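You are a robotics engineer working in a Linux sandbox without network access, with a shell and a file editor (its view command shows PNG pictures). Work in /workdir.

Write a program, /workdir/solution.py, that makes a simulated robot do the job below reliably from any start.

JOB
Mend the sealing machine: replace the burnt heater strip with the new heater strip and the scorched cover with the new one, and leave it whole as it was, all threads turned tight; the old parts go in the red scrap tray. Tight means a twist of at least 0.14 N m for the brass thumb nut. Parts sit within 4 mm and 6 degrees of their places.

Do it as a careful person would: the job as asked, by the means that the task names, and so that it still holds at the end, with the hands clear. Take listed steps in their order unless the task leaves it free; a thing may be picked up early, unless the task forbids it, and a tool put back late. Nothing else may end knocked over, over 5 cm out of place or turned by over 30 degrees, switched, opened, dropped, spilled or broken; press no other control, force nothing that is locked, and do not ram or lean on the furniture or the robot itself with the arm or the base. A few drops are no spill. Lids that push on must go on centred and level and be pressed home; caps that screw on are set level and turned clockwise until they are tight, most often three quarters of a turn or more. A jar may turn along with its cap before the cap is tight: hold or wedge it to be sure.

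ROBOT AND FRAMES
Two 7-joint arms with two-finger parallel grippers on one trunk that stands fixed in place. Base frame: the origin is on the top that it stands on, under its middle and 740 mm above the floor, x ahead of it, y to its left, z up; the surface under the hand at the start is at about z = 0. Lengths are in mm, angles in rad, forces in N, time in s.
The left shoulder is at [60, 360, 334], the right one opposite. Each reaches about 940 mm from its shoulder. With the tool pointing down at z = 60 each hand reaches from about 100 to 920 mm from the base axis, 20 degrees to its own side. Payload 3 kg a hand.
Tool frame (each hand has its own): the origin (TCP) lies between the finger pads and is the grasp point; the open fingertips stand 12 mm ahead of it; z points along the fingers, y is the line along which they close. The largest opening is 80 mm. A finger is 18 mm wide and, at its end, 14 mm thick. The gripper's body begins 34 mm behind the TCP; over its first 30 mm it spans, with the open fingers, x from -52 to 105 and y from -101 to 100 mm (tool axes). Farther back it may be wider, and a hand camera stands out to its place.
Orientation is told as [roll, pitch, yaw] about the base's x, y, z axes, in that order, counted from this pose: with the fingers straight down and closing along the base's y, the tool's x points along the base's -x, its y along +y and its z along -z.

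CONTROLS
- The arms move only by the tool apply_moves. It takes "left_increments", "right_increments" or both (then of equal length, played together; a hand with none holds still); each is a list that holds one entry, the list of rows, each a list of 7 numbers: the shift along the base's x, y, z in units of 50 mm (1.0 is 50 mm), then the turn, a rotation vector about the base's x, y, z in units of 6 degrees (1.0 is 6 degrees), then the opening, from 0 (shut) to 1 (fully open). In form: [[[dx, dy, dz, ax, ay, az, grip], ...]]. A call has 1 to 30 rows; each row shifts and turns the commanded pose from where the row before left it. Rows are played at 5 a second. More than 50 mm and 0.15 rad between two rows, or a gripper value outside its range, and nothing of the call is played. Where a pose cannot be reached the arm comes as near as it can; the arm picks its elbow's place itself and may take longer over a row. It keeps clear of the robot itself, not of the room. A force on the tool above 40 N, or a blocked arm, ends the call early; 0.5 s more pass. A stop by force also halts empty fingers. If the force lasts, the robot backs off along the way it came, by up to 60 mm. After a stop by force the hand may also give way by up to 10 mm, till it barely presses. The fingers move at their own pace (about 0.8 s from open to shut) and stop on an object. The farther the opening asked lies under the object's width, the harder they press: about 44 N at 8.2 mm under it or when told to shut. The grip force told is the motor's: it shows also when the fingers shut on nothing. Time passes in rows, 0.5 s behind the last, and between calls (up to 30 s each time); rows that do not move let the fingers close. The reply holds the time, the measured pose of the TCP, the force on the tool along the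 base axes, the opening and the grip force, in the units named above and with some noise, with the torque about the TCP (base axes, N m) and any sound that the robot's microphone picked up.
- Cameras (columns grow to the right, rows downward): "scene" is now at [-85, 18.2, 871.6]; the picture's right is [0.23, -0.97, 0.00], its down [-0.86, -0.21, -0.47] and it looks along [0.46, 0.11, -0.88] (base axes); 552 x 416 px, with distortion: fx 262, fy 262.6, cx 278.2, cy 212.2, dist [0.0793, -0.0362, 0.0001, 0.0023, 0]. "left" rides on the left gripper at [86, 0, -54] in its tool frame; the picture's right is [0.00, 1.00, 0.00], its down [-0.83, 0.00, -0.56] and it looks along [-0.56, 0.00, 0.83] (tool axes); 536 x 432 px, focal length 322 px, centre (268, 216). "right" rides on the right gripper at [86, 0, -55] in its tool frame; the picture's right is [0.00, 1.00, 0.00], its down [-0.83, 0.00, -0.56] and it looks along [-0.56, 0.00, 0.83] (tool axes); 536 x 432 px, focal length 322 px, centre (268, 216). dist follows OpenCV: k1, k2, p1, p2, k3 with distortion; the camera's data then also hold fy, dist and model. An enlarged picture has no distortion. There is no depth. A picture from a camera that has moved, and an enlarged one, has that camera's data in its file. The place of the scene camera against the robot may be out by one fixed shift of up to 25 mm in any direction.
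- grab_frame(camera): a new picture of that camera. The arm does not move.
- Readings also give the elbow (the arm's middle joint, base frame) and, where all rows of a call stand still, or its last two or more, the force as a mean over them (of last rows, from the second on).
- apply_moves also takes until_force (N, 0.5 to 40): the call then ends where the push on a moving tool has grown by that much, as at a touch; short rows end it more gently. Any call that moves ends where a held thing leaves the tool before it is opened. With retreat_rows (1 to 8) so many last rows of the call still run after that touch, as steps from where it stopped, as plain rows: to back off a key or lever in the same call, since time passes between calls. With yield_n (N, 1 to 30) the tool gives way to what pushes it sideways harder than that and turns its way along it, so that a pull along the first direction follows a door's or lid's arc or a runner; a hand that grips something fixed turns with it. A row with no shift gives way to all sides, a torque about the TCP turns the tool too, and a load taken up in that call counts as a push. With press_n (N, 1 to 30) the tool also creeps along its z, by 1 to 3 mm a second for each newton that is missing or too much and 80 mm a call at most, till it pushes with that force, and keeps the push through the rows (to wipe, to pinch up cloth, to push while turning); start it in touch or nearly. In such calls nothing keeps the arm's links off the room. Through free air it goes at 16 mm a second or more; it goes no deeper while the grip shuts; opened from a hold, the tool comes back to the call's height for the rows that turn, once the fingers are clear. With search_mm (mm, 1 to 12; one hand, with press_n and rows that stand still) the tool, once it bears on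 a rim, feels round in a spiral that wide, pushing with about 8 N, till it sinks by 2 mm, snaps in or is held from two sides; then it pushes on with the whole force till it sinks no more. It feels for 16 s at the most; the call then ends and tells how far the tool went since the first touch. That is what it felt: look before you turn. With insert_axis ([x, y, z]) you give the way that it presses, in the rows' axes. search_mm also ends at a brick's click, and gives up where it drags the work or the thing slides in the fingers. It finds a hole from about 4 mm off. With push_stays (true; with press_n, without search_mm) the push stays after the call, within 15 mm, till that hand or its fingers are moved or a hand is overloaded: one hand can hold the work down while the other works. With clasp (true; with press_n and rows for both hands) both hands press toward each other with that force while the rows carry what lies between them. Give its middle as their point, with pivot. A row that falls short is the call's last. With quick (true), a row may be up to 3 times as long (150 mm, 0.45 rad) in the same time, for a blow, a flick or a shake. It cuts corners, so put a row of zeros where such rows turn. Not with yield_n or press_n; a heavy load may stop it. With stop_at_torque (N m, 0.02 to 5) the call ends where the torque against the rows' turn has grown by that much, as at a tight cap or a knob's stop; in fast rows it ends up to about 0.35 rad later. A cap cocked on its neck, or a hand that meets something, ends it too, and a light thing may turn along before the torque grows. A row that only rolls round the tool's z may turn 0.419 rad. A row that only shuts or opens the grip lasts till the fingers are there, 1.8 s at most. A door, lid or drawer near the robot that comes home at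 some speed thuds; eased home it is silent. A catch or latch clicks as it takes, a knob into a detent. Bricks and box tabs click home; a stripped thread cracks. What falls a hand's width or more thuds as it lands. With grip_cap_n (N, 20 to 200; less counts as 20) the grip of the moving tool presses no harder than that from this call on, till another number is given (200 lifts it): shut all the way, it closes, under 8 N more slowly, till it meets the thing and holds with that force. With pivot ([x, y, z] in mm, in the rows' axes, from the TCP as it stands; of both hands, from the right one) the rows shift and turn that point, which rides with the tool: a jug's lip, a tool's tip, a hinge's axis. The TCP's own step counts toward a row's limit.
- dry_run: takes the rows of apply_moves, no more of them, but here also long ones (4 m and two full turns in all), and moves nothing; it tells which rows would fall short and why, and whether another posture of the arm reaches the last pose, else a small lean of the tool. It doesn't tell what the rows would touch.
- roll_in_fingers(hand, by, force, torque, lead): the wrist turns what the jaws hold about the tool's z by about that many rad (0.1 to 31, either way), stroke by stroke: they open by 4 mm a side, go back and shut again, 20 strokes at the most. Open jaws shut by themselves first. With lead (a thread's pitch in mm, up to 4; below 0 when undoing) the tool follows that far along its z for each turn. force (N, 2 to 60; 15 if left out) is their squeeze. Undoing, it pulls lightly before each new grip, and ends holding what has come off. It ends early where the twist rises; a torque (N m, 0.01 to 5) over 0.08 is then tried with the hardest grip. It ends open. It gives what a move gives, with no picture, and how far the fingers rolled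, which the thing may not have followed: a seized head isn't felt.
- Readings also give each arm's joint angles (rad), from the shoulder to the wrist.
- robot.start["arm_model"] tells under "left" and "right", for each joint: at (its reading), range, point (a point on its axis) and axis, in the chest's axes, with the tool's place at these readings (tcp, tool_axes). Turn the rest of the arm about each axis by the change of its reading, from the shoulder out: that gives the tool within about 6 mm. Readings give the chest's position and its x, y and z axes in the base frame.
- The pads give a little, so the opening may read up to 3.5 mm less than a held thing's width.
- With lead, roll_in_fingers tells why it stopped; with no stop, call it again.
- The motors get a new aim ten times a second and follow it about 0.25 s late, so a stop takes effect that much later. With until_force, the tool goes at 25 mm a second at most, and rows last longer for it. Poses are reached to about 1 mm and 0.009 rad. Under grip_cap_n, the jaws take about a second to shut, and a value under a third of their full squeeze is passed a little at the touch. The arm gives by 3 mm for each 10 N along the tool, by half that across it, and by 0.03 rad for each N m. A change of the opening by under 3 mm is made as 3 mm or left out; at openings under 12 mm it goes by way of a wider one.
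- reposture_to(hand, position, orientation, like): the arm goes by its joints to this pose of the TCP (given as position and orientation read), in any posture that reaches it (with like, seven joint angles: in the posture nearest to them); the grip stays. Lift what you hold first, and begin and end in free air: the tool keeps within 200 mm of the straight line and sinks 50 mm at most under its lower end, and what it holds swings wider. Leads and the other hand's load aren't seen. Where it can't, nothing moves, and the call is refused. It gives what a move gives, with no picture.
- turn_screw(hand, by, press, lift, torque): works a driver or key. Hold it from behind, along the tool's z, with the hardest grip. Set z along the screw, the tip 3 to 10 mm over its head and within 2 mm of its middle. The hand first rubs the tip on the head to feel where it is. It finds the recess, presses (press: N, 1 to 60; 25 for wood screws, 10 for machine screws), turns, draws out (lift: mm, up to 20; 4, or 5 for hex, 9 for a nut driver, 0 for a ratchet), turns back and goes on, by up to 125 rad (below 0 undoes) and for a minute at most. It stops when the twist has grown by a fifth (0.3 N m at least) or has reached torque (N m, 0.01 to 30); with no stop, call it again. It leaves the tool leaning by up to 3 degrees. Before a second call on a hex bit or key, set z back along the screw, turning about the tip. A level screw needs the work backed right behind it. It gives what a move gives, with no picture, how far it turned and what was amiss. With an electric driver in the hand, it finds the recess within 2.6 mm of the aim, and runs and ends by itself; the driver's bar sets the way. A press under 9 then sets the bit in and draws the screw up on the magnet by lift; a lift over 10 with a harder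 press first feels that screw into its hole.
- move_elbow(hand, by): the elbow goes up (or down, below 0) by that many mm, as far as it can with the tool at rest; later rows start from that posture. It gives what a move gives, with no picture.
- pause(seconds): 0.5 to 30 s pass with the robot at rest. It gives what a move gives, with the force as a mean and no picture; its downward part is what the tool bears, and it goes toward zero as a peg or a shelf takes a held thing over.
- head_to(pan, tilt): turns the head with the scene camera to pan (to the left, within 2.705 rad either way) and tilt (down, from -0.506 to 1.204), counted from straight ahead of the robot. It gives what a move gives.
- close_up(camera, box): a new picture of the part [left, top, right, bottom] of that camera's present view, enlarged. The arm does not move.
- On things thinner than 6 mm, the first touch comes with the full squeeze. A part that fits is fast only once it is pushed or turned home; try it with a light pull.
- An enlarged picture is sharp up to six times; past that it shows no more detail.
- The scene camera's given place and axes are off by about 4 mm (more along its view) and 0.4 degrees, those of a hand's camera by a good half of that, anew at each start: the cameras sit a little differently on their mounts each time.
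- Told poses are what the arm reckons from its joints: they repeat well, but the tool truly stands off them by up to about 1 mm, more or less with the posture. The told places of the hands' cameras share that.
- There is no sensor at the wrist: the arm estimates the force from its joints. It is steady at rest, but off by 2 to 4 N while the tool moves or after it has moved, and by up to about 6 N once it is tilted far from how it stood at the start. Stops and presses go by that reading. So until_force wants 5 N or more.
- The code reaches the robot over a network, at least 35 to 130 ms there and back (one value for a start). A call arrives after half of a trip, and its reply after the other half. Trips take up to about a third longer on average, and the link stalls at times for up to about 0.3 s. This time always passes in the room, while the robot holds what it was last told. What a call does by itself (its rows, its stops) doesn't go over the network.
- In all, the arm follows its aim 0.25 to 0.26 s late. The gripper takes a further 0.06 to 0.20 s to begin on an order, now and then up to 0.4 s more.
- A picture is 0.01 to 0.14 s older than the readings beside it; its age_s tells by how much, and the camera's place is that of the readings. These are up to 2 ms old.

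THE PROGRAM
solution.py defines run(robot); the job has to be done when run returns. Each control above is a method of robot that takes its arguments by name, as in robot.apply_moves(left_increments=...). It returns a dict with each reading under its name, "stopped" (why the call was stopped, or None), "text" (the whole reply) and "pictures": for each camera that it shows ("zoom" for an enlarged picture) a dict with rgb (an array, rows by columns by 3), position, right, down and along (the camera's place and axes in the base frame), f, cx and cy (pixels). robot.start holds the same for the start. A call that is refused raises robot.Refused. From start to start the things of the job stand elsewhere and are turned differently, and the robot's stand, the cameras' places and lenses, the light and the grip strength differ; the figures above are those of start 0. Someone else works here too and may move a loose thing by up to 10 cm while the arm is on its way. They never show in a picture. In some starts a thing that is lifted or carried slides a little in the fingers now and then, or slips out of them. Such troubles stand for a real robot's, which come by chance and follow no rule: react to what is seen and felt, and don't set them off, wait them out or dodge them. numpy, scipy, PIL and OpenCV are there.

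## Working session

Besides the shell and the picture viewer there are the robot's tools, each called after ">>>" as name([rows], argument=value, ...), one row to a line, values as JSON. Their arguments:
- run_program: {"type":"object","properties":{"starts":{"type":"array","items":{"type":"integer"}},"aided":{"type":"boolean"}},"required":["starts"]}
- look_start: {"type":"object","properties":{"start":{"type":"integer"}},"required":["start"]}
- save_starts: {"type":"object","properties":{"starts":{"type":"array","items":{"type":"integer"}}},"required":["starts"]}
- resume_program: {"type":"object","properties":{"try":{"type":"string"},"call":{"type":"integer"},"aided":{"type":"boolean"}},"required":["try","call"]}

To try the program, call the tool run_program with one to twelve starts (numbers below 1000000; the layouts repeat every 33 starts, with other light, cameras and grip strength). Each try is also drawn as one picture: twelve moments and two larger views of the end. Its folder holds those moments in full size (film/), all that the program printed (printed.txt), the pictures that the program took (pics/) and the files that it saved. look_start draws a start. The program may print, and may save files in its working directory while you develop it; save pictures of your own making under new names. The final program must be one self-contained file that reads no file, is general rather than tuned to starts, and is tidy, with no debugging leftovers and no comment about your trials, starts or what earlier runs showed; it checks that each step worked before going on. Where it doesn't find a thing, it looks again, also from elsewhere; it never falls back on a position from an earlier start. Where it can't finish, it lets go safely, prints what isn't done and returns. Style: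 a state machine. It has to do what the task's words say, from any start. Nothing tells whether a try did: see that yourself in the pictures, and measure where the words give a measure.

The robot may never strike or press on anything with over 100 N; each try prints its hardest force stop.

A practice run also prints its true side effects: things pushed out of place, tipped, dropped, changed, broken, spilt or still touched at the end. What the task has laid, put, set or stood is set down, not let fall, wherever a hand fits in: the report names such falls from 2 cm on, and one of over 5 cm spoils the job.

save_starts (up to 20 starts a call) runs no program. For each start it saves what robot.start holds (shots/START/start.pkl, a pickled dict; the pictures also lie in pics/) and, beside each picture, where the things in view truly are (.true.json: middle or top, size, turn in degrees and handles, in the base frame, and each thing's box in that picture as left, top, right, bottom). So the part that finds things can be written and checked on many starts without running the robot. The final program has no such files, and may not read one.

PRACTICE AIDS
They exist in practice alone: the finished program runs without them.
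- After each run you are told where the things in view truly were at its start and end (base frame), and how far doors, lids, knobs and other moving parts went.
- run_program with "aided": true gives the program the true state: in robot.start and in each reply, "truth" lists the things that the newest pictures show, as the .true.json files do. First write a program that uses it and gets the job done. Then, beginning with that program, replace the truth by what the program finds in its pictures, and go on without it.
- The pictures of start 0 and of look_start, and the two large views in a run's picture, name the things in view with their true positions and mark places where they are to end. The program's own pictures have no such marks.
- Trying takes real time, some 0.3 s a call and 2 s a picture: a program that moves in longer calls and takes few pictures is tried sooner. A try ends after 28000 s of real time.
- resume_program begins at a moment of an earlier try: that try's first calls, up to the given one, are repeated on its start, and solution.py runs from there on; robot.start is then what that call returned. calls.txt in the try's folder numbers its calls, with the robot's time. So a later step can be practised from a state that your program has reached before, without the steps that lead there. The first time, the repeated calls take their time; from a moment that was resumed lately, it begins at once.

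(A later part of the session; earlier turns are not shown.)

>>> run_program(starts=[0,2,4,7,10,12,15,17,21,25,28,31], aided=true)

```text
start 0: the program ran to its end; ended at 1463 s after 790 calls; force stops 0; side effects: none; picture: runs/035_start0/film.png
truly, at the start (base frame, mm): bar sealer middle [286.0, 144.0, 44.0], turned -87.0 degrees; new heater strip middle [255.0, 448.0, 21.0], turned -3.0 degrees; new cover middle [258.0, 510.0, 15.0], turned -3.0 degrees; clip frame middle [261.0, 142.0, 66.0], turned -87.0 degrees; brass thumb nut middle [253.0, 270.0, 74.0], turned -87.0 degrees; brass thumb nut middle [268.0, 14.0, 74.0], turned -87.0 degrees; burnt heater strip middle [261.0, 142.0, 65.0], turned -87.0 degrees; scorched cover middle [261.0, 142.0, 61.0], turned -87.0 degrees; red scrap tray top [281.0, -158.0, 6.0], turned -92.0 degrees; sealer leaflet middle [543.0, 155.0, 133.0], turned -87.0 degrees; bar sealer arm middle [382.0, 149.0, 122.0], turned to 135.0 degrees (shut 0.0, open 135.0); spares tray middle [256.0, 484.0, 9.0], turned -93.0 degrees
truly, at the end (base frame, mm): bar sealer middle [285.0, 143.0, 44.0], turned -87.0 degrees; new heater strip middle [261.0, 142.0, 64.0], turned -87.0 degrees; new cover middle [260.0, 142.0, 61.0], turned -87.0 degrees; clip frame middle [260.0, 141.0, 66.0], turned -87.0 degrees; brass thumb nut middle [253.0, 269.0, 74.0], turned 104.0 degrees; brass thumb nut middle [268.0, 14.0, 74.0], turned -117.0 degrees; burnt heater strip middle [281.0, -189.0, 9.0], turned 177.0 degrees; scorched cover middle [295.0, -155.0, 15.0], turned -179.0 degrees; red scrap tray top [281.0, -158.0, 6.0], turned -92.0 degrees; red scrap tray middle [281.0, -158.0, 12.0], turned -92.0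 degrees; bar sealer arm middle [382.0, 148.0, 122.0], turned to 135.0 degrees (shut 0.0, open 135.0); sealer leaflet middle [543.0, 155.0, 133.0], turned -87.0 degrees
truly, parts that move: bar sealer arm turns from 0 (shut) to 135 (open) degrees: 135 at the start, 135 to 135 on the way, 135 at the end
left_nut_on: the left nut has left the fingers.
left_nut_on: the left nut has been dragged out.
right_nut_on: the right nut has left the fingers.
new_cover_on: the new cover has left the fingers.
new_cover_on: the new cover has been dragged out.
new_cover_on: the new cover has been dragged out.
new_cover_on: the new cover does not lie on its seat.
frame_on: the clip frame has left the fingers.
The sealer is mended.
t 1462.7

start 2: the program ran to its end; ended at 1315 s after 686 calls; force stops 0; side effects: none; picture: runs/035_start2/film.png
truly, at the start (base frame, mm): bar sealer middle [289.0, 152.0, 44.0], turned -85.0 degrees; new heater strip middle [307.0, 454.0, 21.0], turned -6.0 degrees; new cover middle [314.0, 516.0, 15.0], turned -6.0 degrees; clip frame middle [264.0, 150.0, 66.0], turned -85.0 degrees; brass thumb nut middle [253.0, 278.0, 74.0], turned -85.0 degrees; brass thumb nut middle [276.0, 23.0, 74.0], turned -85.0 degrees; burnt heater strip middle [264.0, 150.0, 65.0], turned -85.0 degrees; scorched cover middle [264.0, 150.0, 61.0], turned -85.0 degrees; red scrap tray top [255.0, -157.0, 6.0], turned -100.0 degrees; bar sealer arm middle [386.0, 161.0, 122.0], turned to 135.0 degrees (shut 0.0, open 135.0); sealer leaflet middle [560.0, 158.0, 133.0], turned -90.0 degrees; spares tray middle [311.0, 490.0, 9.0], turned -96.0 degrees; red scrap tray middle [255.0, -157.0, 12.0], turned -100.0 degrees
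truly, at the end (base frame, mm): bar sealer middle [289.0, 152.0, 44.0], turned -85.0 degrees; new heater strip middle [264.0, 149.0, 65.0], turned -85.0 degrees; new cover middle [314.0, 516.0, 15.0], turned -6.0 degrees; clip frame middle [460.0, -346.0, 12.0], turned 180.0 degrees; brass thumb nut middle [461.0, -181.0, 10.0], turned -90.0 degrees; brass thumb nut middle [332.0, 27.0, 59.0], turned 27.0 degrees; burnt heater strip middle [249.0, -189.0, 9.0], turned 170.0 degrees; scorched cover middle [256.0, -132.0, 15.0], turned 171.0 degrees; red scrap tray top [255.0, -157.0, 6.0], turned -100.0 degrees; red scrap tray middle [255.0, -157.0, 12.0], turned -100.0 degrees; bar sealer arm middle [385.0, 161.0, 122.0], turned to 135.0 degrees (shut 0.0, open 135.0); sealer leaflet middle [560.0, 158.0, 133.0], turned -90.0 degrees
truly, parts that move: bar sealer arm turns from 0 (shut) to 135 (open) degrees: 135 at the start, 135 to 135 on the way, 135 at the end
new_strip_on: the new strip has left the fingers.
new_strip_on: the new strip has been dragged out.
left_nut_on: the left nut has left the fingers.
left_nut_on: the left nut has been dragged out.
left_nut_on: the left nut does not go onto its stud.
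left_nut_on: the left nut has been tipped over.
left_nut_on: the left nut has been tipped over.
left_nut_on: the left nut has been tipped over.
left_nut_on: the left nut has been tipped over.
left_nut_on: the left nut has been tipped over.
left_nut_on: the left nut has been tipped over.
left_nut_on: the left nut has been tipped over.
Not done: left nut on, left nut tight, right nut on, right nut tight, new cover on, frame on, frame home, inspect, hands clear
t 1314.9

start 4: the program ran to its end; ended at 2157 s after 4676 calls; force stops 0; side effects: none; picture: runs/035_start4/film.png
truly, at the start (base frame, mm): bar sealer middle [274.0, 157.0, 44.0], turned -90.0 degrees; new heater strip middle [331.0, 432.0, 21.0], turned 3.0 degrees; new cover middle [328.0, 494.0, 15.0], turned 3.0 degrees; clip frame middle [249.0, 157.0, 66.0], turned -90.0 degrees; brass thumb nut middle [249.0, 285.0, 74.0], turned -90.0 degrees; brass thumb nut middle [248.0, 29.0, 74.0], turned -90.0 degrees; burnt heater strip middle [249.0, 157.0, 65.0], turned -90.0 degrees; scorched cover middle [249.0, 157.0, 61.0], turned -90.0 degrees; red scrap tray top [264.0, -164.0, 6.0], turned -85.0 degrees; sealer leaflet middle [544.0, 161.0, 133.0], turned -90.0 degrees; bar sealer arm middle [371.0, 156.0, 122.0], turned to 135.0 degrees (shut 0.0, open 135.0); spares tray middle [329.0, 468.0, 9.0], turned -87.0 degrees
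truly, at the end (base frame, mm): bar sealer middle [273.0, 157.0, 44.0], turned -90.0 degrees; new heater strip middle [248.0, 157.0, 64.0], turned -91.0 degrees; new cover middle [117.0, 172.0, 9.0], turned -86.0 degrees; clip frame middle [460.0, -314.0, 12.0], turned 180.0 degrees; brass thumb nut middle [249.0, 285.0, 74.0], turned 40.0 degrees; brass thumb nut middle [247.0, 29.0, 74.0], turned -136.0 degrees; burnt heater strip middle [266.0, -194.0, 9.0], turned -175.0 degrees; scorched cover middle [265.0, -142.0, 15.0], turned -176.0 degrees; red scrap tray top [267.0, -168.0, 6.0], turned -86.0 degrees; red scrap tray middle [267.0, -168.0, 12.0], turned -86.0 degrees; bar sealer arm middle [370.0, 156.0, 122.0], turned to 135.0 degrees (shut 0.0, open 135.0); sealer leaflet middle [544.0, 161.0, 133.0], turned -90.0 degrees
truly, parts that move: bar sealer arm turns from 0 (shut) to 135 (open) degrees: 135 at the start, 135 to 135 on the way, 135 at the end
left_nut_off: the left nut has left the fingers.
old_strip_out: the burnt strip has left the fingers.
new_strip_on: the new strip has left the fingers.
new_strip_on: the new strip is not seen where it was left.
left_nut_on: the left nut has left the fingers.
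right_nut_on: the right nut has left the fingers.
new_cover_on: the new cover has left the fingers.
new_cover_on: no hand can get at the new cover.
new_cover_on: no hand can get at the new cover.
new_cover_on: no hand can get at the new cover.
new_cover_on: no hand can get at the new cover.
new_cover_on: no hand can get at the new cover.
new_cover_on: no hand can get at the new cover.
new_cover_on: no hand can get at the new cover.
new_cover_on: no hand can get at the new cover.
new_cover_on: no hand can get at the new cover.
Not done: new cover on, frame on, frame home, inspect, hands clear
t 2156.6

start 7: the program ran to its end; ended at 660 s after 258 calls; force stops 0; side effects: none; picture: runs/035_start7/film.png
truly, at the start (base frame, mm): bar sealer middle [272.0, 152.0, 44.0], turned -91.0 degrees; new heater strip middle [361.0, 442.0, 21.0], turned -6.0 degrees; new cover middle [367.0, 504.0, 15.0], turned -6.0 degrees; clip frame middle [247.0, 152.0, 66.0], turned -91.0 degrees; brass thumb nut middle [248.0, 280.0, 74.0], turned -91.0 degrees; brass thumb nut middle [246.0, 24.0, 74.0], turned -91.0 degrees; burnt heater strip middle [247.0, 152.0, 65.0], turned -91.0 degrees; scorched cover middle [247.0, 152.0, 61.0], turned -91.0 degrees; red scrap tray top [246.0, -129.0, 6.0], turned -82.0 degrees; sealer leaflet middle [552.0, 154.0, 133.0], turned -89.0 degrees; bar sealer arm middle [369.0, 151.0, 122.0], turned to 135.0 degrees (shut 0.0, open 135.0); spares tray middle [364.0, 478.0, 9.0], turned -96.0 degrees
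truly, at the end (base frame, mm): bar sealer middle [272.0, 152.0, 44.0], turned -91.0 degrees; new heater strip middle [361.0, 442.0, 21.0], turned -6.0 degrees; new cover middle [367.0, 504.0, 15.0], turned -6.0 degrees; clip frame middle [461.0, -285.0, 12.0], turned 180.0 degrees; brass thumb nut middle [110.0, 174.0, 10.0], turned -64.0 degrees; brass thumb nut middle [302.0, 23.0, 59.0], turned -99.0 degrees; burnt heater strip middle [247.0, 152.0, 65.0], turned -91.0 degrees; scorched cover middle [245.0, -103.0, 15.0], turned -172.0 degrees; red scrap tray top [246.0, -129.0, 6.0], turned -82.0 degrees; bar sealer arm middle [369.0, 151.0, 122.0], turned to 135.0 degrees (shut 0.0, open 135.0); sealer leaflet middle [552.0, 154.0, 133.0], turned -89.0 degrees; spares tray middle [364.0, 478.0, 9.0], turned -96.0 degrees
truly, parts that move: bar sealer arm turns from 0 (shut) to 135 (open) degrees: 135 at the start, 135 to 135 on the way, 135 at the end
right_nut_off: the right nut has left the fingers.
left_nut_off: the left nut has left the fingers.
retrieve: the left nut is nowhere to be seen.
a, **k)
             ~^^^^^^^^^^^^^^^
  File "solution.py", line 1119, in seek
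    raise Setback(f"the {part.name} is nowhere to be seen")
<run_path>.Setback: the left nut is nowhere to be seen

During handling of the above exception, another exception occurred:

Traceback (most recent call last):
  File "solution.py", line 1916, in run
    try: job.work()
         ~~~~~~~~^^
  File "solution.py", line 1809, in work
    self.state = getattr(self, self.state)()
                 ~~~~~~~~~~~~~~~~~~~~~~~~~^^
  File "solution.py", line 1942, in _r
    if _G['fails'] > 1: raise SystemError('gave up seeking')
                        ^^^^^^^^^^^^^^^^^^^^^^^^^^^^^^^^^^^^
SystemError: gave up seeking

t 659.9

start 10: the program ran to its end; ended at 1259 s after 674 calls; force stops 1, the hardest at 40 N; side effects: none; picture: runs/035_start10/film.png
truly, at the start (base frame, mm): bar sealer middle [270.0, 158.0, 44.0], turned -90.0 degrees; new heater strip middle [322.0, 457.0, 21.0], turned 3.0 degrees; new cover middle [319.0, 519.0, 15.0], turned 3.0 degrees; clip frame middle [245.0, 158.0, 66.0], turned -90.0 degrees; brass thumb nut middle [245.0, 286.0, 74.0], turned -90.0 degrees; brass thumb nut middle [245.0, 30.0, 74.0], turned -90.0 degrees; burnt heater strip middle [245.0, 158.0, 65.0], turned -90.0 degrees; scorched cover middle [245.0, 158.0, 61.0], turned -90.0 degrees; red scrap tray top [266.0, -155.0, 6.0], turned -90.0 degrees; sealer leaflet middle [520.0, 155.0, 133.0], turned -93.0 degrees; bar sealer arm middle [367.0, 158.0, 122.0], turned to 135.0 degrees (shut 0.0, open 135.0); spares tray middle [320.0, 493.0, 9.0], turned -87.0 degrees
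truly, at the end (base frame, mm): bar sealer middle [191.0, 129.0, 44.0], turned -82.0 degrees; new heater strip middle [167.0, 126.0, 65.0], turned -82.0 degrees; new cover middle [319.0, 519.0, 15.0], turned 3.0 degrees; clip frame middle [460.0, -315.0, 12.0], turned 180.0 degrees; brass thumb nut middle [423.0, -243.0, 7.0], turned 89.0 degrees; brass thumb nut middle [241.0, 6.0, 59.0], turned 30.0 degrees; burnt heater strip middle [264.0, -182.0, 9.0], turned -180.0 degrees; scorched cover middle [264.0, -124.0, 15.0], turned -179.0 degrees; red scrap tray top [264.0, -151.0, 6.0], turned -89.0 degrees; red scrap tray middle [264.0, -151.0, 12.0], turned -89.0 degrees; bar sealer arm middle [287.0, 143.0, 122.0], turned to 135.0 degrees (shut 0.0, open 135.0); sealer leaflet middle [521.0, 155.0, 133.0], turned -93.0 degrees
truly, parts that move: bar sealer arm turns from 0 (shut) to 135 (open) degrees: 135 at the start, 135 to 135 on the way, 135 at the end
old_strip_out: the burnt strip has left the fingers.
old_strip_out: the burnt strip is not felt where it was seen.
new_strip_on: the new strip has left the fingers.
new_strip_on: the new strip has left the fingers.
new_strip_on: the new strip does not lie on its seat.
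left_nut_on: the left nut has left the fingers.
left_nut_on: the left nut has left the fingers.
left_nut_on: the left nut has been dragged out.
left_nut_on: the left nut has left the fingers.
left_nut_on: the right hand was stopped on its way.
left_nut_on: the left nut has been dragged out.
left_nut_on: the right hand was stopped on its way.
regroup: it found no way there; nothing moved.
regroup: it found no way there; nothing moved.
regroup: it found no way there; nothing moved.
regroup: it found no way there; nothing moved.
Not done: left nut on, left nut tight, right nut on, right nut tight, new cover on, frame on, frame home, inspect, hands clear
t 1258.6

start 12: the program ran to its end; ended at 545 s after 264 calls; force stops 0; side effects: none; picture: runs/035_start12/film.png
truly, at the start (base frame, mm): bar sealer middle [270.0, 158.0, 44.0], turned -90.0 degrees; new heater strip middle [307.0, 433.0, 21.0], turned 5.0 degrees; new cover middle [301.0, 495.0, 15.0], turned 5.0 degrees; clip frame middle [245.0, 158.0, 66.0], turned -90.0 degrees; brass thumb nut middle [245.0, 286.0, 74.0], turned -90.0 degrees; brass thumb nut middle [245.0, 30.0, 74.0], turned -90.0 degrees; burnt heater strip middle [245.0, 158.0, 65.0], turned -90.0 degrees; scorched cover middle [245.0, 158.0, 61.0], turned -90.0 degrees; red scrap tray top [273.0, -139.0, 6.0], turned -77.0 degrees; sealer leaflet middle [558.0, 150.0, 133.0], turned -89.0 degrees; bar sealer arm middle [367.0, 158.0, 122.0], turned to 135.0 degrees (shut 0.0, open 135.0); spares tray middle [303.0, 469.0, 9.0], turned -85.0 degrees
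truly, at the end (base frame, mm): bar sealer middle [270.0, 158.0, 44.0], turned -90.0 degrees; new heater strip middle [307.0, 433.0, 21.0], turned 5.0 degrees; new cover middle [301.0, 495.0, 15.0], turned 5.0 degrees; clip frame middle [459.0, -286.0, 12.0], turned -180.0 degrees; brass thumb nut middle [285.0, 74.0, 59.0], turned 23.0 degrees; brass thumb nut middle [300.0, 27.0, 59.0], turned -158.0 degrees; burnt heater strip middle [246.0, -95.0, 20.0], turned -152.0 degrees; scorched cover middle [271.0, -120.0, 15.0], turned -161.0 degrees; red scrap tray top [273.0, -139.0, 6.0], turned -77.0 degrees; red scrap tray middle [273.0, -139.0, 12.0], turned -77.0 degrees; bar sealer arm middle [367.0, 158.0, 122.0], turned to 135.0 degrees (shut 0.0, open 135.0); sealer leaflet middle [558.0, 150.0, 133.0], turned -89.0 degrees
truly, parts that move: bar sealer arm turns from 0 (shut) to 135 (open) degrees: 135 at the start, 135 to 135 on the way, 135 at the end
old_strip_out: the burnt strip has left the fingers.
old_strip_out: no hand can get at the burnt strip.
old_strip_out: no hand can get at the burnt strip.
old_strip_out: no hand can get at the burnt strip.
old_strip_out: no hand can get at the burnt strip.
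old_strip_out: no hand can get at the burnt strip.
old_strip_out: no hand can get at the burnt strip.
old_strip_out: no hand can get at the burnt strip.
old_strip_out: no hand can get at the burnt strip.
old_strip_out: no hand can get at the burnt strip.
Not done: old strip out, find spares, new strip on, left nut on, left nut tight, right nut on, right nut tight, new cover on, frame on, frame home, inspect, hands clear
t 544.5

start 15: the program ran to its end; ended at 765 s after 278 calls; force stops 0; side effects: none; picture: runs/035_start15/film.png
truly, at the start (base frame, mm): bar sealer middle [280.0, 153.0, 44.0], turned -92.0 degrees; new heater strip middle [314.0, 451.0, 21.0], turned -4.0 degrees; new cover middle [319.0, 513.0, 15.0], turned -4.0 degrees; clip frame middle [255.0, 154.0, 66.0], turned -92.0 degrees; brass thumb nut middle [258.0, 282.0, 74.0], turned -92.0 degrees; brass thumb nut middle [251.0, 26.0, 74.0], turned -92.0 degrees; burnt heater strip middle [255.0, 154.0, 65.0], turned -92.0 degrees; scorched cover middle [255.0, 154.0, 61.0], turned -92.0 degrees; red scrap tray top [254.0, -141.0, 6.0], turned -94.0 degrees; sealer leaflet middle [543.0, 157.0, 133.0], turned -87.0 degrees; bar sealer arm middle [377.0, 150.0, 122.0], turned to 135.0 degrees (shut 0.0, open 135.0); spares tray middle [317.0, 487.0, 9.0], turned -94.0 degrees
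truly, at the end (base frame, mm): bar sealer middle [280.0, 153.0, 44.0], turned -92.0 degrees; new heater strip middle [314.0, 451.0, 21.0], turned -4.0 degrees; new cover middle [319.0, 513.0, 15.0], turned -4.0 degrees; brass thumb nut middle [258.0, 281.0, 74.0], turned -91.0 degrees; brass thumb nut middle [321.0, -9.0, 10.0], turned -88.0 degrees; burnt heater strip middle [255.0, 154.0, 65.0], turned -92.0 degrees; scorched cover middle [259.0, -116.0, 15.0], turned -4.0 degrees; red scrap tray top [254.0, -141.0, 6.0], turned -94.0 degrees; bar sealer arm middle [377.0, 150.0, 122.0], turned to 135.0 degrees (shut 0.0, open 135.0); sealer leaflet middle [543.0, 157.0, 133.0], turned -87.0 degrees; red scrap tray middle [254.0, -141.0, 12.0], turned -94.0 degrees; spares tray middle [317.0, 487.0, 9.0], turned -94.0 degrees
truly, parts that move: bar sealer arm turns from 0 (shut) to 135 (open) degrees: 135 at the start, 135 to 135 on the way, 135 at the end
frame_off: the clip frame has left the fingers.
old_cover_out: the scorched cover has left the fingers.
old_cover_out: the scorched cover has been dragged out.
right_nut_off: the right nut has left the fingers.
retrieve: the right nut is nowhere to be seen.
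, **k)
             ~^^^^^^^^^^^^^^^
  File "solution.py", line 1119, in seek
    raise Setback(f"the {part.name} is nowhere to be seen")
<run_path>.Setback: the right nut is nowhere to be seen

During handling of the above exception, another exception occurred:

Traceback (most recent call last):
  File "solution.py", line 1916, in run
    try: job.work()
         ~~~~~~~~^^
  File "solution.py", line 1809, in work
    self.state = getattr(self, self.state)()
                 ~~~~~~~~~~~~~~~~~~~~~~~~~^^
  File "solution.py", line 1942, in _r
    if _G['fails'] > 1: raise SystemError('gave up seeking')
                        ^^^^^^^^^^^^^^^^^^^^^^^^^^^^^^^^^^^^
SystemError: gave up seeking

t 764.5

start 17: the program ran to its end; ended at 1634 s after 871 calls; force stops 0; side effects: none; picture: runs/035_start17/film.png
truly, at the start (base frame, mm): bar sealer middle [283.0, 143.0, 44.0], turned -91.0 degrees; new heater strip middle [356.0, 440.0, 21.0], turned -8.0 degrees; new cover middle [365.0, 501.0, 15.0], turned -8.0 degrees; clip frame middle [258.0, 143.0, 66.0], turned -91.0 degrees; brass thumb nut middle [260.0, 271.0, 74.0], turned -91.0 degrees; brass thumb nut middle [255.0, 15.0, 74.0], turned -91.0 degrees; burnt heater strip middle [258.0, 143.0, 65.0], turned -91.0 degrees; scorched cover middle [258.0, 143.0, 61.0], turned -91.0 degrees; red scrap tray top [216.0, -147.0, 6.0], turned -76.0 degrees; sealer leaflet middle [576.0, 157.0, 133.0], turned -89.0 degrees; bar sealer arm middle [380.0, 140.0, 122.0], turned to 135.0 degrees (shut 0.0, open 135.0); spares tray middle [361.0, 476.0, 9.0], turned -98.0 degrees
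truly, at the end (base frame, mm): bar sealer middle [282.0, 142.0, 44.0], turned -91.0 degrees; new heater strip middle [257.0, 143.0, 65.0], turned -91.0 degrees; new cover middle [365.0, 501.0, 15.0], turned -8.0 degrees; clip frame middle [460.0, -285.0, 12.0], turned -180.0 degrees; brass thumb nut middle [260.0, 271.0, 74.0], turned -42.0 degrees; brass thumb nut middle [460.0, -180.0, 10.0], turned -90.0 degrees; burnt heater strip middle [224.0, -179.0, 9.0], turned -166.0 degrees; scorched cover middle [210.0, -122.0, 15.0], turned -166.0 degrees; red scrap tray top [216.0, -147.0, 6.0], turned -76.0 degrees; red scrap tray middle [216.0, -147.0, 12.0], turned -76.0 degrees; sealer leaflet middle [576.0, 157.0, 133.0], turned -89.0 degrees; bar sealer arm middle [379.0, 140.0, 122.0], turned to 135.0 degrees (shut 0.0, open 135.0); spares tray middle [361.0, 476.0, 9.0], turned -98.0 degrees
truly, parts that move: bar sealer arm turns from 0 (shut) to 135 (open) degrees: 135 at the start, 135 to 135 on the way, 135 at the end
new_strip_on: the new strip has left the fingers.
new_strip_on: the new strip does not lie on its seat.
left_nut_on: the left nut has left the fingers.
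left_nut_on: the left nut has been tipped over.
right_nut_on: the right nut has left the fingers.
right_nut_on: the right nut has been tipped over.
right_nut_on: the right nut is not seen where it was left.
right_nut_on: the right nut has been tipped over.
right_nut_on: the right nut has been tipped over.
right_nut_on: the right nut has been tipped over.
right_nut_on: the right nut has been tipped over.
right_nut_on: the right nut has been tipped over.
right_nut_on: the right nut has been tipped over.
right_nut_on: the right nut has been tipped over.
Not done: right nut on, right nut tight, new cover on, frame on, frame home, inspect, hands clear
t 1633.6

start 21: the program ran to its end; ended at 1606 s after 835 calls; force stops 0; side effects: none; picture: runs/035_start21/film.png
truly, at the start (base frame, mm): bar sealer middle [279.0, 145.0, 44.0], turned -91.0 degrees; new heater strip middle [353.0, 468.0, 21.0], turned 13.0 degrees; new cover middle [303.0, 516.0, 15.0], turned -169.0 degrees; clip frame middle [254.0, 146.0, 66.0], turned -91.0 degrees; brass thumb nut middle [258.0, 274.0, 74.0], turned -91.0 degrees; brass thumb nut middle [251.0, 18.0, 74.0], turned -91.0 degrees; burnt heater strip middle [254.0, 146.0, 65.0], turned -91.0 degrees; scorched cover middle [254.0, 146.0, 61.0], turned -91.0 degrees; red scrap tray top [240.0, -163.0, 6.0], turned -74.0 degrees; bar sealer arm middle [376.0, 143.0, 122.0], turned to 135.0 degrees (shut 0.0, open 135.0); sealer leaflet middle [539.0, 160.0, 133.0], turned -88.0 degrees; spares tray middle [345.0, 504.0, 9.0], turned -77.0 degrees
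truly, at the end (base frame, mm): bar sealer middle [279.0, 145.0, 44.0], turned -91.0 degrees; new heater strip middle [254.0, 145.0, 65.0], turned 89.0 degrees; new cover middle [303.0, 516.0, 15.0], turned -169.0 degrees; clip frame middle [462.0, -301.0, 12.0], turned -180.0 degrees; brass thumb nut middle [523.0, -180.0, 10.0], turned 90.0 degrees; brass thumb nut middle [460.0, -180.0, 10.0], turned 90.0 degrees; burnt heater strip middle [250.0, -193.0, 9.0], turned 16.0 degrees; scorched cover middle [235.0, -138.0, 15.0], turned -164.0 degrees; red scrap tray top [240.0, -163.0, 6.0], turned -74.0 degrees; red scrap tray middle [240.0, -163.0, 12.0], turned -74.0 degrees; sealer leaflet middle [539.0, 160.0, 133.0], turned -88.0 degrees; bar sealer arm middle [376.0, 143.0, 122.0], turned to 135.0 degrees (shut 0.0, open 135.0)
truly, parts that move: bar sealer arm turns from 0 (shut) to 135 (open) degrees: 135 at the start, 135 to 135 on the way, 135 at the end
old_cover_out: the scorched cover has left the fingers.
right_nut_off: the right nut has left the fingers.
right_nut_off: the right nut has been tipped over.
left_nut_off: the left nut has left the fingers.
old_strip_out: the burnt strip has left the fingers.
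new_strip_on: the new strip has left the fingers.
new_strip_on: the new strip does not lie on its seat.
left_nut_on: the left nut has left the fingers.
left_nut_on: the left nut has been tipped over.
left_nut_on: the left nut has been tipped over.
left_nut_on: the left nut has been tipped over.
left_nut_on: the left nut has been tipped over.
left_nut_on: the left nut has been tipped over.
left_nut_on: the left nut has been tipped over.
left_nut_on: the left nut has been tipped over.
left_nut_on: the left nut has been tipped over.
left_nut_on: the left nut has been tipped over.
Not done: left nut on, left nut tight, right nut on, right nut tight, new cover on, frame on, frame home, inspect, hands clear
t 1606.3

start 25: the program ran to its end; ended at 615 s after 308 calls; force stops 0; side effects: none; picture: runs/035_start25/film.png
truly, at the start (base frame, mm): bar sealer middle [289.0, 113.0, 44.0], turned -93.0 degrees; new heater strip middle [293.0, 455.0, 21.0], turned -13.0 degrees; new cover middle [307.0, 515.0, 15.0], turned -13.0 degrees; clip frame middle [264.0, 114.0, 66.0], turned -93.0 degrees; brass thumb nut middle [270.0, 242.0, 74.0], turned -93.0 degrees; brass thumb nut middle [258.0, -14.0, 74.0], turned -93.0 degrees; burnt heater strip middle [264.0, 114.0, 65.0], turned -93.0 degrees; scorched cover middle [264.0, 114.0, 61.0], turned -93.0 degrees; red scrap tray top [255.0, -164.0, 6.0], turned -94.0 degrees; bar sealer arm middle [386.0, 108.0, 122.0], turned to 135.0 degrees (shut 0.0, open 135.0); sealer leaflet middle [526.0, 156.0, 133.0], turned -94.0 degrees; spares tray middle [301.0, 490.0, 9.0], turned -103.0 degrees; red scrap tray middle [255.0, -164.0, 12.0], turned -94.0 degrees
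truly, at the end (base frame, mm): bar sealer middle [289.0, 113.0, 44.0], turned -93.0 degrees; new heater strip middle [293.0, 455.0, 21.0], turned -13.0 degrees; new cover middle [307.0, 515.0, 15.0], turned -13.0 degrees; clip frame middle [460.0, -345.0, 12.0], turned 180.0 degrees; brass thumb nut middle [301.0, 28.0, 59.0], turned 63.0 degrees; brass thumb nut middle [313.0, -18.0, 59.0], turned -176.0 degrees; burnt heater strip middle [411.0, -265.0, 3.0], turned -180.0 degrees; scorched cover middle [284.0, -140.0, 15.0], turned 176.0 degrees; red scrap tray top [255.0, -164.0, 6.0], turned -94.0 degrees; red scrap tray middle [255.0, -164.0, 12.0], turned -94.0 degrees; bar sealer arm middle [386.0, 108.0, 122.0], turned to 135.0 degrees (shut 0.0, open 135.0); sealer leaflet middle [526.0, 156.0, 133.0], turned -94.0 degrees
truly, parts that move: bar sealer arm turns from 0 (shut) to 135 (open) degrees: 135 at the start, 135 to 135 on the way, 135 at the end
old_strip_out: the burnt strip has left the fingers.
old_strip_out: there is no room for the burnt strip.
old_strip_out: there is no room for the burnt strip.
old_strip_out: there is no room for the burnt strip.
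old_strip_out: the right hand was stopped on its way.
old_strip_out: there is no room for the burnt strip.
old_strip_out: there is no room for the burnt strip.
old_strip_out: there is no room for the burnt strip.
old_strip_out: the right hand was stopped on its way.
old_strip_out: there is no room for the burnt strip.
Not done: old strip out, find spares, new strip on, left nut on, left nut tight, right nut on, right nut tight, new cover on, frame on, frame home, inspect, hands clear
t 614.6

start 28: the program ran to its end; ended at 1657 s after 862 calls; force stops 0; side effects: none; picture: runs/035_start28/film.png
truly, at the start (base frame, mm): bar sealer middle [284.0, 156.0, 44.0], turned -92.0 degrees; new heater strip middle [322.0, 450.0, 21.0], turned -5.0 degrees; new cover middle [328.0, 512.0, 15.0], turned -5.0 degrees; clip frame middle [259.0, 157.0, 66.0], turned -92.0 degrees; brass thumb nut middle [263.0, 285.0, 74.0], turned -92.0 degrees; brass thumb nut middle [256.0, 29.0, 74.0], turned -92.0 degrees; burnt heater strip middle [259.0, 157.0, 65.0], turned -92.0 degrees; scorched cover middle [259.0, 157.0, 61.0], turned -92.0 degrees; red scrap tray top [373.0, -160.0, 6.0], turned -93.0 degrees; bar sealer arm middle [381.0, 153.0, 122.0], turned to 135.0 degrees (shut 0.0, open 135.0); sealer leaflet middle [535.0, 157.0, 133.0], turned -86.0 degrees; spares tray middle [325.0, 486.0, 9.0], turned -95.0 degrees
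truly, at the end (base frame, mm): bar sealer middle [284.0, 156.0, 44.0], turned -92.0 degrees; new heater strip middle [259.0, 157.0, 65.0], turned -92.0 degrees; new cover middle [328.0, 512.0, 15.0], turned -5.0 degrees; clip frame middle [460.0, -330.0, 12.0], turned -180.0 degrees; brass thumb nut middle [310.0, -330.0, 7.0], turned 159.0 degrees; brass thumb nut middle [313.0, 25.0, 59.0], turned 133.0 degrees; burnt heater strip middle [365.0, -183.0, 9.0], turned -176.0 degrees; scorched cover middle [327.0, -133.0, 15.0], turned 177.0 degrees; red scrap tray top [374.0, -166.0, 6.0], turned -92.0 degrees; red scrap tray middle [374.0, -166.0, 12.0], turned -92.0 degrees; bar sealer arm middle [381.0, 153.0, 122.0], turned to 135.0 degrees (shut 0.0, open 135.0); sealer leaflet middle [535.0, 157.0, 133.0], turned -86.0 degrees
truly, parts that move: bar sealer arm turns from 0 (shut) to 135 (open) degrees: 135 at the start, 135 to 135 on the way, 135 at the end
old_cover_out: the scorched cover has left the fingers.
right_nut_off: the right nut has left the fingers.
left_nut_off: the left nut has left the fingers.
left_nut_off: the left nut has been tipped over.
old_strip_out: the burnt strip has left the fingers.
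new_strip_on: the new strip has left the fingers.
new_strip_on: the new strip has been dragged out.
new_strip_on: the new strip has been dragged out.
new_strip_on: the new strip has been tipped over.
new_strip_on: the new strip does not lie on its seat.
left_nut_on: the left nut does not go onto its stud.
left_nut_on: the left nut does not go onto its stud.
left_nut_on: the left nut does not go onto its stud.
left_nut_on: the left nut does not go onto its stud.
left_nut_on: the left nut does not go onto its stud.
left_nut_on: the left nut does not go onto its stud.
left_nut_on: the left nut does not go onto its stud.
left_nut_on: the left nut does not go onto its stud.
left_nut_on: the left nut does not go onto its stud.
left_nut_on: the left nut does not go onto its stud.
Not done: left nut on, left nut tight, right nut on, right nut tight, new cover on, frame on, frame home, inspect, hands clear
t 1656.5

start 31: the program ran to its end; ended at 1517 s after 741 calls; force stops 0; side effects: none; picture: runs/035_start31/film.png
truly, at the start (base frame, mm): bar sealer middle [289.0, 54.0, 44.0], turned -87.0 degrees; new heater strip middle [345.0, 359.0, 21.0], turned -3.0 degrees; new cover middle [348.0, 421.0, 15.0], turned -3.0 degrees; clip frame middle [264.0, 53.0, 66.0], turned -87.0 degrees; brass thumb nut middle [257.0, 180.0, 74.0], turned -87.0 degrees; brass thumb nut middle [271.0, -75.0, 74.0], turned -87.0 degrees; burnt heater strip middle [264.0, 53.0, 65.0], turned -87.0 degrees; scorched cover middle [264.0, 53.0, 61.0], turned -87.0 degrees; red scrap tray top [320.0, -263.0, 6.0], turned -84.0 degrees; sealer leaflet middle [560.0, 58.0, 133.0], turned -90.0 degrees; bar sealer arm middle [386.0, 59.0, 122.0], turned to 135.0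 degrees (shut 0.0, open 135.0); spares tray middle [347.0, 395.0, 9.0], turned -93.0 degrees
truly, at the end (base frame, mm): bar sealer middle [289.0, 53.0, 44.0], turned -87.0 degrees; new heater strip middle [264.0, 52.0, 64.0], turned -87.0 degrees; new cover middle [263.0, 52.0, 61.0], turned -87.0 degrees; clip frame middle [264.0, 52.0, 66.0], turned -87.0 degrees; brass thumb nut middle [257.0, 180.0, 74.0], turned -62.0 degrees; brass thumb nut middle [271.0, -76.0, 74.0], turned -100.0 degrees; burnt heater strip middle [325.0, -295.0, 9.0], turned -174.0 degrees; scorched cover middle [321.0, -238.0, 15.0], turned -174.0 degrees; red scrap tray top [321.0, -263.0, 6.0], turned -84.0 degrees; red scrap tray middle [321.0, -263.0, 12.0], turned -84.0 degrees; bar sealer arm middle [386.0, 59.0, 122.0], turned to 135.0 degrees (shut 0.0, open 135.0); sealer leaflet middle [560.0, 58.0, 133.0], turned -90.0 degrees
truly, parts that move: bar sealer arm turns from 0 (shut) to 135 (open) degrees: 135 at the start, 135 to 135 on the way, 135 at the end
new_strip_on: the new strip has left the fingers.
new_strip_on: the new strip has been dragged out.
left_nut_on: the left nut has left the fingers.
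right_nut_on: the right nut has left the fingers.
new_cover_on: the new cover has left the fingers.
new_cover_on: the new cover does not lie on its seat.
frame_on: the clip frame has left the fingers.
The sealer is mended.
t 1517.1
```

```bash
cd /workdir; for s in 2 17 21 28; do echo "--- $s"; grep -n "SOUGHT.*nut\|DROP.*nut\|PRINT.*nut\|< hover.*nut\|lower_onto\|HOLD.*nut" runs/035_start$s/log.txt | tail -32 | head -20 | cut -c1-170; done
```

```text
--- 2
673:  < hover left nut  -> (0.0 0.0 16.0 | 180.0 -30.0 180.00) [0.2s]
936:  < lower_onto     -> 1.55 [0.2s]
950:PRINT left_nut_on: the left nut does not go onto its stud.
961:  < hover left nut  -> (0.0 0.0 16.0 | 180.0 -38.0 180.00) [0.1s]
1128:  < lower_onto     -> -0.73 [0.0s]
1133:PRINT left_nut_on: the left nut has been tipped over.
1148:SOUGHT left nut lie 1 (545.5 -196.1 0.0 | 0.0 0.0 0.23) truth err [-1.5  0.9  4. ] -87.77 tilt 90
1160:  < hover left nut  -> (0.0 0.0 14.0 | 180.0 -6.0 180.00) [0.1s]
1363:  < lower_onto     -> 0.15 [0.0s]
1368:PRINT left_nut_on: the left nut has been tipped over.
1381:SOUGHT left nut lie 1 (460.1 -181.0 0.0 | 0.0 0.0 0.52) truth err [-0.9  0.   4. ] -89.48 tilt 90
1393:  < hover left nut  -> (0.0 0.0 15.5 | 180.0 -22.0 180.00) [0.1s]
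1596:  < lower_onto     -> -0.12 [0.0s]
1601:PRINT left_nut_on: the left nut has been tipped over.
1614:SOUGHT left nut lie 1 (459.2 -180.5 0.0 | 0.0 0.0 0.44) truth err [-0.8  0.5  4. ] -89.56 tilt 90
1626:  < hover left nut  -> (0.0 0.0 15.5 | 180.0 -22.0 180.00) [0.1s]
1835:  < lower_onto     -> -0.16 [0.0s]
1840:PRINT left_nut_on: the left nut has been tipped over.
1853:SOUGHT left nut lie 1 (459.3 -179.4 0.0 | 0.0 0.0 1.29) truth err [-0.7  0.6  4. ] -88.71 tilt 90
1865:  < hover left nut  -> (0.0 0.0 15.5 | 180.0 -22.0 180.00) [0.2s]
--- 17
1172:  < hover right nut  -> (0.0 0.0 15.0 | 180.0 -14.0 180.00) [0.1s]
1194:PRINT right_nut_on: the right nut is not seen where it was left.
1207:SOUGHT right nut lie 1 (457.0 -123.6 0.0 | 0.0 0.0 89.75) truth err [ 0.  -0.6  4. ] -89.25 tilt 90
1219:  < hover right nut  -> (0.0 0.0 14.0 | 180.0 -6.0 180.00) [0.1s]
1429:  < lower_onto     -> -0.0 [0.0s]
1434:PRINT right_nut_on: the right nut has been tipped over.
1447:SOUGHT right nut lie 1 (460.0 -165.1 0.0 | 0.0 0.0 0.99) truth err [-0.  -0.1  4. ] -89.01 tilt 90
1459:  < hover right nut  -> (0.0 0.0 15.5 | 180.0 -22.0 180.00) [0.1s]
1669:  < lower_onto     -> 0.02 [0.0s]
1674:PRINT right_nut_on: the right nut has been tipped over.
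1691:SOUGHT right nut lie 1 (458.8 -179.8 0.0 | 0.0 0.0 3.11) truth err [-1.2  0.2  4. ] -86.89 tilt 90
1703:  < hover right nut  -> (0.0 0.0 15.5 | 180.0 -22.0 180.00) [0.1s]
1906:  < lower_onto     -> 0.38 [0.0s]
1911:PRINT right_nut_on: the right nut has been tipped over.
1924:SOUGHT right nut lie 1 (460.8 -179.7 0.0 | 0.0 0.0 2.42) truth err [-0.2  0.3  4. ] -87.58 tilt 90
1936:  < hover right nut  -> (0.0 0.0 15.5 | 180.0 -22.0 180.00) [0.1s]
2145:  < lower_onto     -> -0.05 [0.0s]
2150:PRINT right_nut_on: the right nut has been tipped over.
2163:SOUGHT right nut lie 1 (461.8 -179.7 0.0 | 0.0 0.0 1.87) truth err [0.8 0.3 4. ] -89.13 tilt 90
2175:  < hover right nut  -> (0.0 0.0 15.5 | 180.0 -22.0 180.00) [0.2s]
--- 21
1276:PRINT left_nut_on: the left nut has been tipped over.
1291:SOUGHT left nut lie 1 (520.7 -179.9 0.0 | 0.0 0.0 1.00) truth err [-1.3  0.1  4. ] -89.00 tilt 90
1303:  < hover left nut  -> (0.0 0.0 14.0 | 180.0 -6.0 180.00) [0.2s]
1509:  < lower_onto     -> -0.25 [0.0s]
1514:PRINT left_nut_on: the left nut has been tipped over.
1529:SOUGHT left nut lie 1 (521.0 -179.6 0.0 | 0.0 0.0 1.11) truth err [-1.   0.4  4. ] -88.89 tilt 90
1541:  < hover left nut  -> (0.0 0.0 14.0 | 180.0 -6.0 180.00) [0.1s]
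1568:  < hover left nut  -> (0.0 0.0 14.0 | 180.0 -6.0 180.00) [0.1s]
1774:  < lower_onto     -> -0.02 [0.0s]
1779:PRINT left_nut_on: the left nut has been tipped over.
1794:SOUGHT left nut lie 1 (522.0 -180.5 0.0 | 0.0 0.0 0.96) truth err [-1.   0.5  4. ] -89.04 tilt 90
1806:  < hover left nut  -> (0.0 0.0 14.0 | 180.0 -6.0 180.00) [0.1s]
2010:  < lower_onto     -> -0.53 [0.0s]
2015:PRINT left_nut_on: the left nut has been tipped over.
2030:SOUGHT left nut lie 1 (521.2 -179.4 0.0 | 0.0 0.0 1.59) truth err [-0.8  0.6  4. ] -89.41 tilt 90
2042:  < hover left nut  -> (0.0 0.0 14.0 | 180.0 -6.0 180.00) [0.1s]
2247:  < lower_onto     -> -0.04 [0.0s]
2252:PRINT left_nut_on: the left nut has been tipped over.
2267:SOUGHT left nut lie 1 (520.3 -179.3 0.0 | 0.0 0.0 1.01) truth err [-1.7  0.7  4. ] -88.99 tilt 90
2279:  < hover left nut  -> (0.0 0.0 14.0 | 180.0 -6.0 180.00) [0.2s]
--- 28
1072:  < lower_onto   -> 0.03 [0.0s]
1097:  < hover left nut  -> (0.0 0.0 15.5 | 180.0 -16.0 180.00) [0.3s]
1128:  < lower_onto     -> 0.6 [0.0s]
1136:PRINT left_nut_on: the left nut does not go onto its stud.
1150:  < hover left nut  -> (0.0 0.0 15.5 | 180.0 -16.0 180.00) [0.2s]
1182:  < lower_onto     -> 0.64 [0.0s]
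1190:PRINT left_nut_on: the left nut does not go onto its stud.
1204:  < hover left nut  -> (0.0 0.0 15.5 | 180.0 -16.0 180.00) [0.2s]
1236:  < lower_onto     -> 0.55 [0.0s]
1244:PRINT left_nut_on: the left nut does not go onto its stud.
1258:  < hover left nut  -> (0.0 0.0 15.5 | 180.0 -16.0 180.00) [0.2s]
1291:  < lower_onto     -> 0.99 [0.0s]
1305:PRINT left_nut_on: the left nut does not go onto its stud.
1319:  < hover left nut  -> (0.0 0.0 15.5 | 180.0 -16.0 180.00) [0.2s]
1350:  < lower_onto     -> 0.41 [0.0s]
1358:PRINT left_nut_on: the left nut does not go onto its stud.
1372:  < hover left nut  -> (0.0 0.0 15.5 | 180.0 -16.0 180.00) [0.1s]
1403:  < lower_onto     -> 0.22 [0.0s]
1417:PRINT left_nut_on: the left nut does not go onto its stud.
1431:  < hover left nut  -> (0.0 0.0 15.5 | 180.0 -16.0 180.00) [0.1s]
```

```bash
cd /workdir; sed -n '1291,1514p' runs/035_start21/log.txt | cut -c1-210 | awk '/route   *-> None/{n++; next} {if(n)print "   (" n " None)"; n=0; print}' | head -50; echo; sed -n '1136,1152p' runs/035_start28/log.txt | cut -c1-220;  grep -n SOUGHT runs/035_start28/log.txt | cut -c1-150
```

```text
SOUGHT left nut lie 1 (520.7 -179.9 0.0 | 0.0 0.0 1.00) truth err [-1.3  0.1  4. ] -89.00 tilt 90
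  < seek left nut  -> None [11.3s]
== STATE regroup call 545 t 1120.3
  < route left   -> z420 (520.0 440.0 420.0 | 180.0 0.0 180.00) [0.1s]
  #547 1132.4 L apply n6 [519.8, 440.0, 420.0] [0.  0.  0.2] F [-0.5, 1.1, 2.0] Tz -0.1 w 79.9 q [ 0.9 -0.9  0.2]   
  #548 1133.2 L repos n0 [519.8, 440.0, 420.0] [0.  0.  0.2] F [-0.6, 1.0, 2.0] Tz -0.09 w 79.9 q [ 0.9 -0.9  0.2]   
  < route right   -> z350 (400.0 -250.0 350.0 | 180.0 0.0 180.00) [0.1s]
  #550 1136.2 R apply n11 [399.6, -250.5, 350.2] [ 0.  -0.1  0.2] F [-1.7, 2.5, 2.2] Tz -0.13 w 79.9 q [0.3 0.  0.3]   
  #551 1137.0 R repos n0 [399.6, -250.4, 350.1] [ 0.  -0.1  0.2] F [-1.3, 2.6, 2.8] Tz -0.13 w 79.9 q [0.3 0.  0.3]   
== STATE left_nut_on call 551 t 1137.0
  < route right   -> z350 (520.7 -179.9 99.0 | 180.0 -6.0 -179.00) [0.1s]
  #553 1141.9 R apply n17 [521.0, -179.4, 99.3] [ 0.7  6.  -0.4] F [-1.8, 2.3, 2.0] Tz 0.02 w 33.6 q [0.3 0.1 0.3]   
  < hover left nut  -> (0.0 0.0 14.0 | 180.0 -6.0 180.00) [0.2s]
    fit left nut pic [103] d (-0.1 -0.3 -0.1 | -0.0 0.0 -1.15) s0.92 n70 sp [0.33 0.15 0.64] truth err [-1.4 -0.2  3.9] 89.85 tilt 90
  < spot left nut -> 0.48 [0.0s]
  #555 1143.2 R apply n3 [523.8, -179.5, 45.7] [-0.2  6.2 -0.4] F [-0.4, 0.4, 2.0] Tz -0.12 w 33.6 q [0.3 0.1 0.3]   
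    fit left nut pic [104] d (-0.3 0.2 -0.3 | -0.0 0.0 -0.03) s0.93 n73 sp [0.37 0.09 0.49] truth err [-1.7 -0.   3.7] 89.82 tilt 90
  < spot left nut -> 0.34 [0.0s]
  #557 1144.7 R apply n4 [523.9, -179.5, 46.0] [-0.1  6.2 -0.4] F [-1.1, 1.2, 2.4] Tz -0.1 w 33.6 q [0.3 0.1 0.3]   
  #558 1146.1 R apply n4 [523.9, -179.5, 46.1] [-0.1  6.3  0.1] F [-0.4, 1.3, 2.7] Tz -0.09 w 33.6 q [0.3 0.1 0.3]   
  #559 1147.5 R apply n4 [523.7, -179.7, 45.7] [-0.1  5.8  0.2] F [-0.4, 2.2, 3.9] Tz -0.12 w 33.6 q [0.3 0.1 0.3]   
  #560 1151.9 R apply n19 [520.7, -180.4, 14.1] [-0.1  5.8  0.2] F [0.8, 0.5, 3.0] Tz -0.06 w 33.6 q [0.3 0.1 0.3] {'until_force': 8.0}  
    fit left nut pic [105] d (-0.4 -0.2 -0.1 | -0.0 0.0 -0.11) s0.97 n78 sp [0.35 0.06 0.3 ] truth err [-2.1 -0.2  3.9] 89.71 tilt 90
  < spot left nut -> 0.48 [0.1s]
  < close_in left nut  -> True [0.2s]
  #562 1153.2 R apply n2 [520.7, -180.4, 14.1] [-0.1  5.8  0.2] F [0.8, 0.4, 2.9] Tz -0.07 w 19.6 q [0.3 0.1 0.3]   
  < close_on left nut -> True [0.0s]
  #563 1157.6 R apply n19 [520.9, -180.6, 36.7] [-0.1  5.8  0.2] F [1.0, 0.7, 0.4] Tz -0.14 w 19.6 q [0.3 0.1 0.3] {'until_force': 12.0}  
  #564 1158.6 R apply n2 [520.8, -180.5, 47.8] [-0.1  5.8  0.2] F [-0.3, -0.1, 0.4] Tz -0.17 w 19.6 q [0.3 0.1 0.3]   
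    fit left nut pic [106] d (0.0 -0.0 -0.1 | 0.0 0.0 -0.00) s0.92 n75 sp [0.   0.09 0.08] truth err [-2.   0.5  4.6] 89.86 tilt 90
  < route right   -> None [0.0s]
  < route right   -> None [0.0s]
  < route right   -> None [0.0s]
  < route right   -> None [0.0s]
  < route right   -> None [0.0s]
  < route right   -> None [0.0s]
  < route right   -> None [0.0s]
  < route right   -> None [0.0s]
  < route right   -> None [0.0s]
  < route right   -> None [0.0s]
  < route right   -> None [0.0s]
  < route right   -> None [0.0s]
  < route right   -> None [0.0s]
  < route right   -> None [0.0s]
  < route right   -> None [0.0s]
  < route right   -> None [0.0s]
  < route right   -> None [0.0s]
  < route right   -> None [0.0s]
  < route right   -> None [0.0s]
  < route right   -> None [0.0s]

PRINT left_nut_on: the left nut does not go onto its stud.
== STATE regroup call 598 t 1279.0
  < route left   -> z420 (520.0 440.0 420.0 | 180.0 0.0 180.00) [0.1s]
  #600 1281.2 L apply n6 [519.8, 439.8, 420.0] [ 0.  -0.2  0.2] F [0.7, -3.3, 0.0] Tz 0.12 w 80.0 q [ 0.9 -0.9  0.2]   
  #601 1282.0 L repos n0 [519.8, 439.8, 420.0] [ 0.  -0.2  0.2] F [0.6, -3.2, 0.1] Tz 0.12 w 80.0 q [ 0.9 -0.9  0.2]   
  < route right   -> z350 (400.0 -250.0 350.0 | 180.0 0.0 180.00) [0.1s]
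  #603 1286.4 R apply n15 [399.5, -249.6, 349.7] [0.1 0.2 0.1] F [-0.6, -0.5, -0.4] Tz 0.01 w 79.6 q [0.3 0.  0.3]   
  #604 1287.3 R repos n0 [399.5, -249.7, 349.7] [0.1 0.2 0.1] F [-0.7, -0.5, -0.5] Tz 0.01 w 79.6 q [0.3 0.  0.3]   
== STATE left_nut_on call 604 t 1287.3
  < route right   -> None [0.0s]
  < route right   -> None [0.0s]
  < route right   -> None [0.0s]
  < route right   -> z349 (310.8 -330.8 100.5 | 180.0 -16.0 178.29) [0.1s]
  #606 1292.2 R apply n17 [311.2, -331.5, 100.0] [-2.1 15.6 -0.3] F [0.0, -0.1, 0.0] Tz 0.04 w 30.8 q [ 0.2 -0.1  0.1]   
  < hover left nut  -> (0.0 0.0 15.5 | 180.0 -16.0 180.00) [0.2s]
    fit left nut pic [109] d (-0.1 -0.1 -0.0 | 0.0 0.0 0.00) s0.92 n70 sp [0.31 0.13 0.65] truth err [-0.3  0.2 -0. ] 19.29 tilt 0
  < spot left nut -> 0.1 [0.1s]
162:SOUGHT scorched cover lie 2 (263.4 -68.5 3.1 | -20.7 0.1 -2.94) truth err [ 0.4 -3.5  7.1] 0.06 tilt 160
419:SOUGHT right nut lie 0 (293.1 25.5 52.0 | 0.0 0.0 11.10) truth err [ 0.1 -0.5 -0. ] 58.10 tilt 0
512:SOUGHT left nut lie 1 (243.8 186.3 52.0 | 0.0 0.0 178.87) truth err [ 1.8 -0.7  4. ] 89.87 tilt 90
572:SOUGHT left nut lie 0 (314.1 -330.1 0.0 | 0.0 0.0 0.02) truth err [ 1.1 -0.1  0. ] 23.02 tilt 0
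655:SOUGHT burnt strip lie 0 (366.2 -183.9 6.0 | 0.0 0.0 4.01) truth err [ 1.2 -0.9  0. ] 0.01 tilt 0
734:SOUGHT new strip lie 3 (208.7 166.0 0.0 | 0.0 0.0 -92.97) truth err [0.7 0.  0. ] 0.03 tilt 90
791:SOUGHT new strip lie 1 (124.1 147.4 0.0 | 0.0 0.0 -89.11) truth err [ 2.1 -1.6  0. ] -0.11 tilt 90
832:SOUGHT new strip lie 1 (98.8 123.6 3.8 | 3.5 -0.9 -89.28) truth err [ 1.8 -0.4  3.8] -0.28 tilt 90
928:SOUGHT new strip lie 0 (132.9 -41.8 6.7 | -2.1 -1.5 91.20) truth err [-0.1  0.2  6.7] 0.20 tilt 0
```

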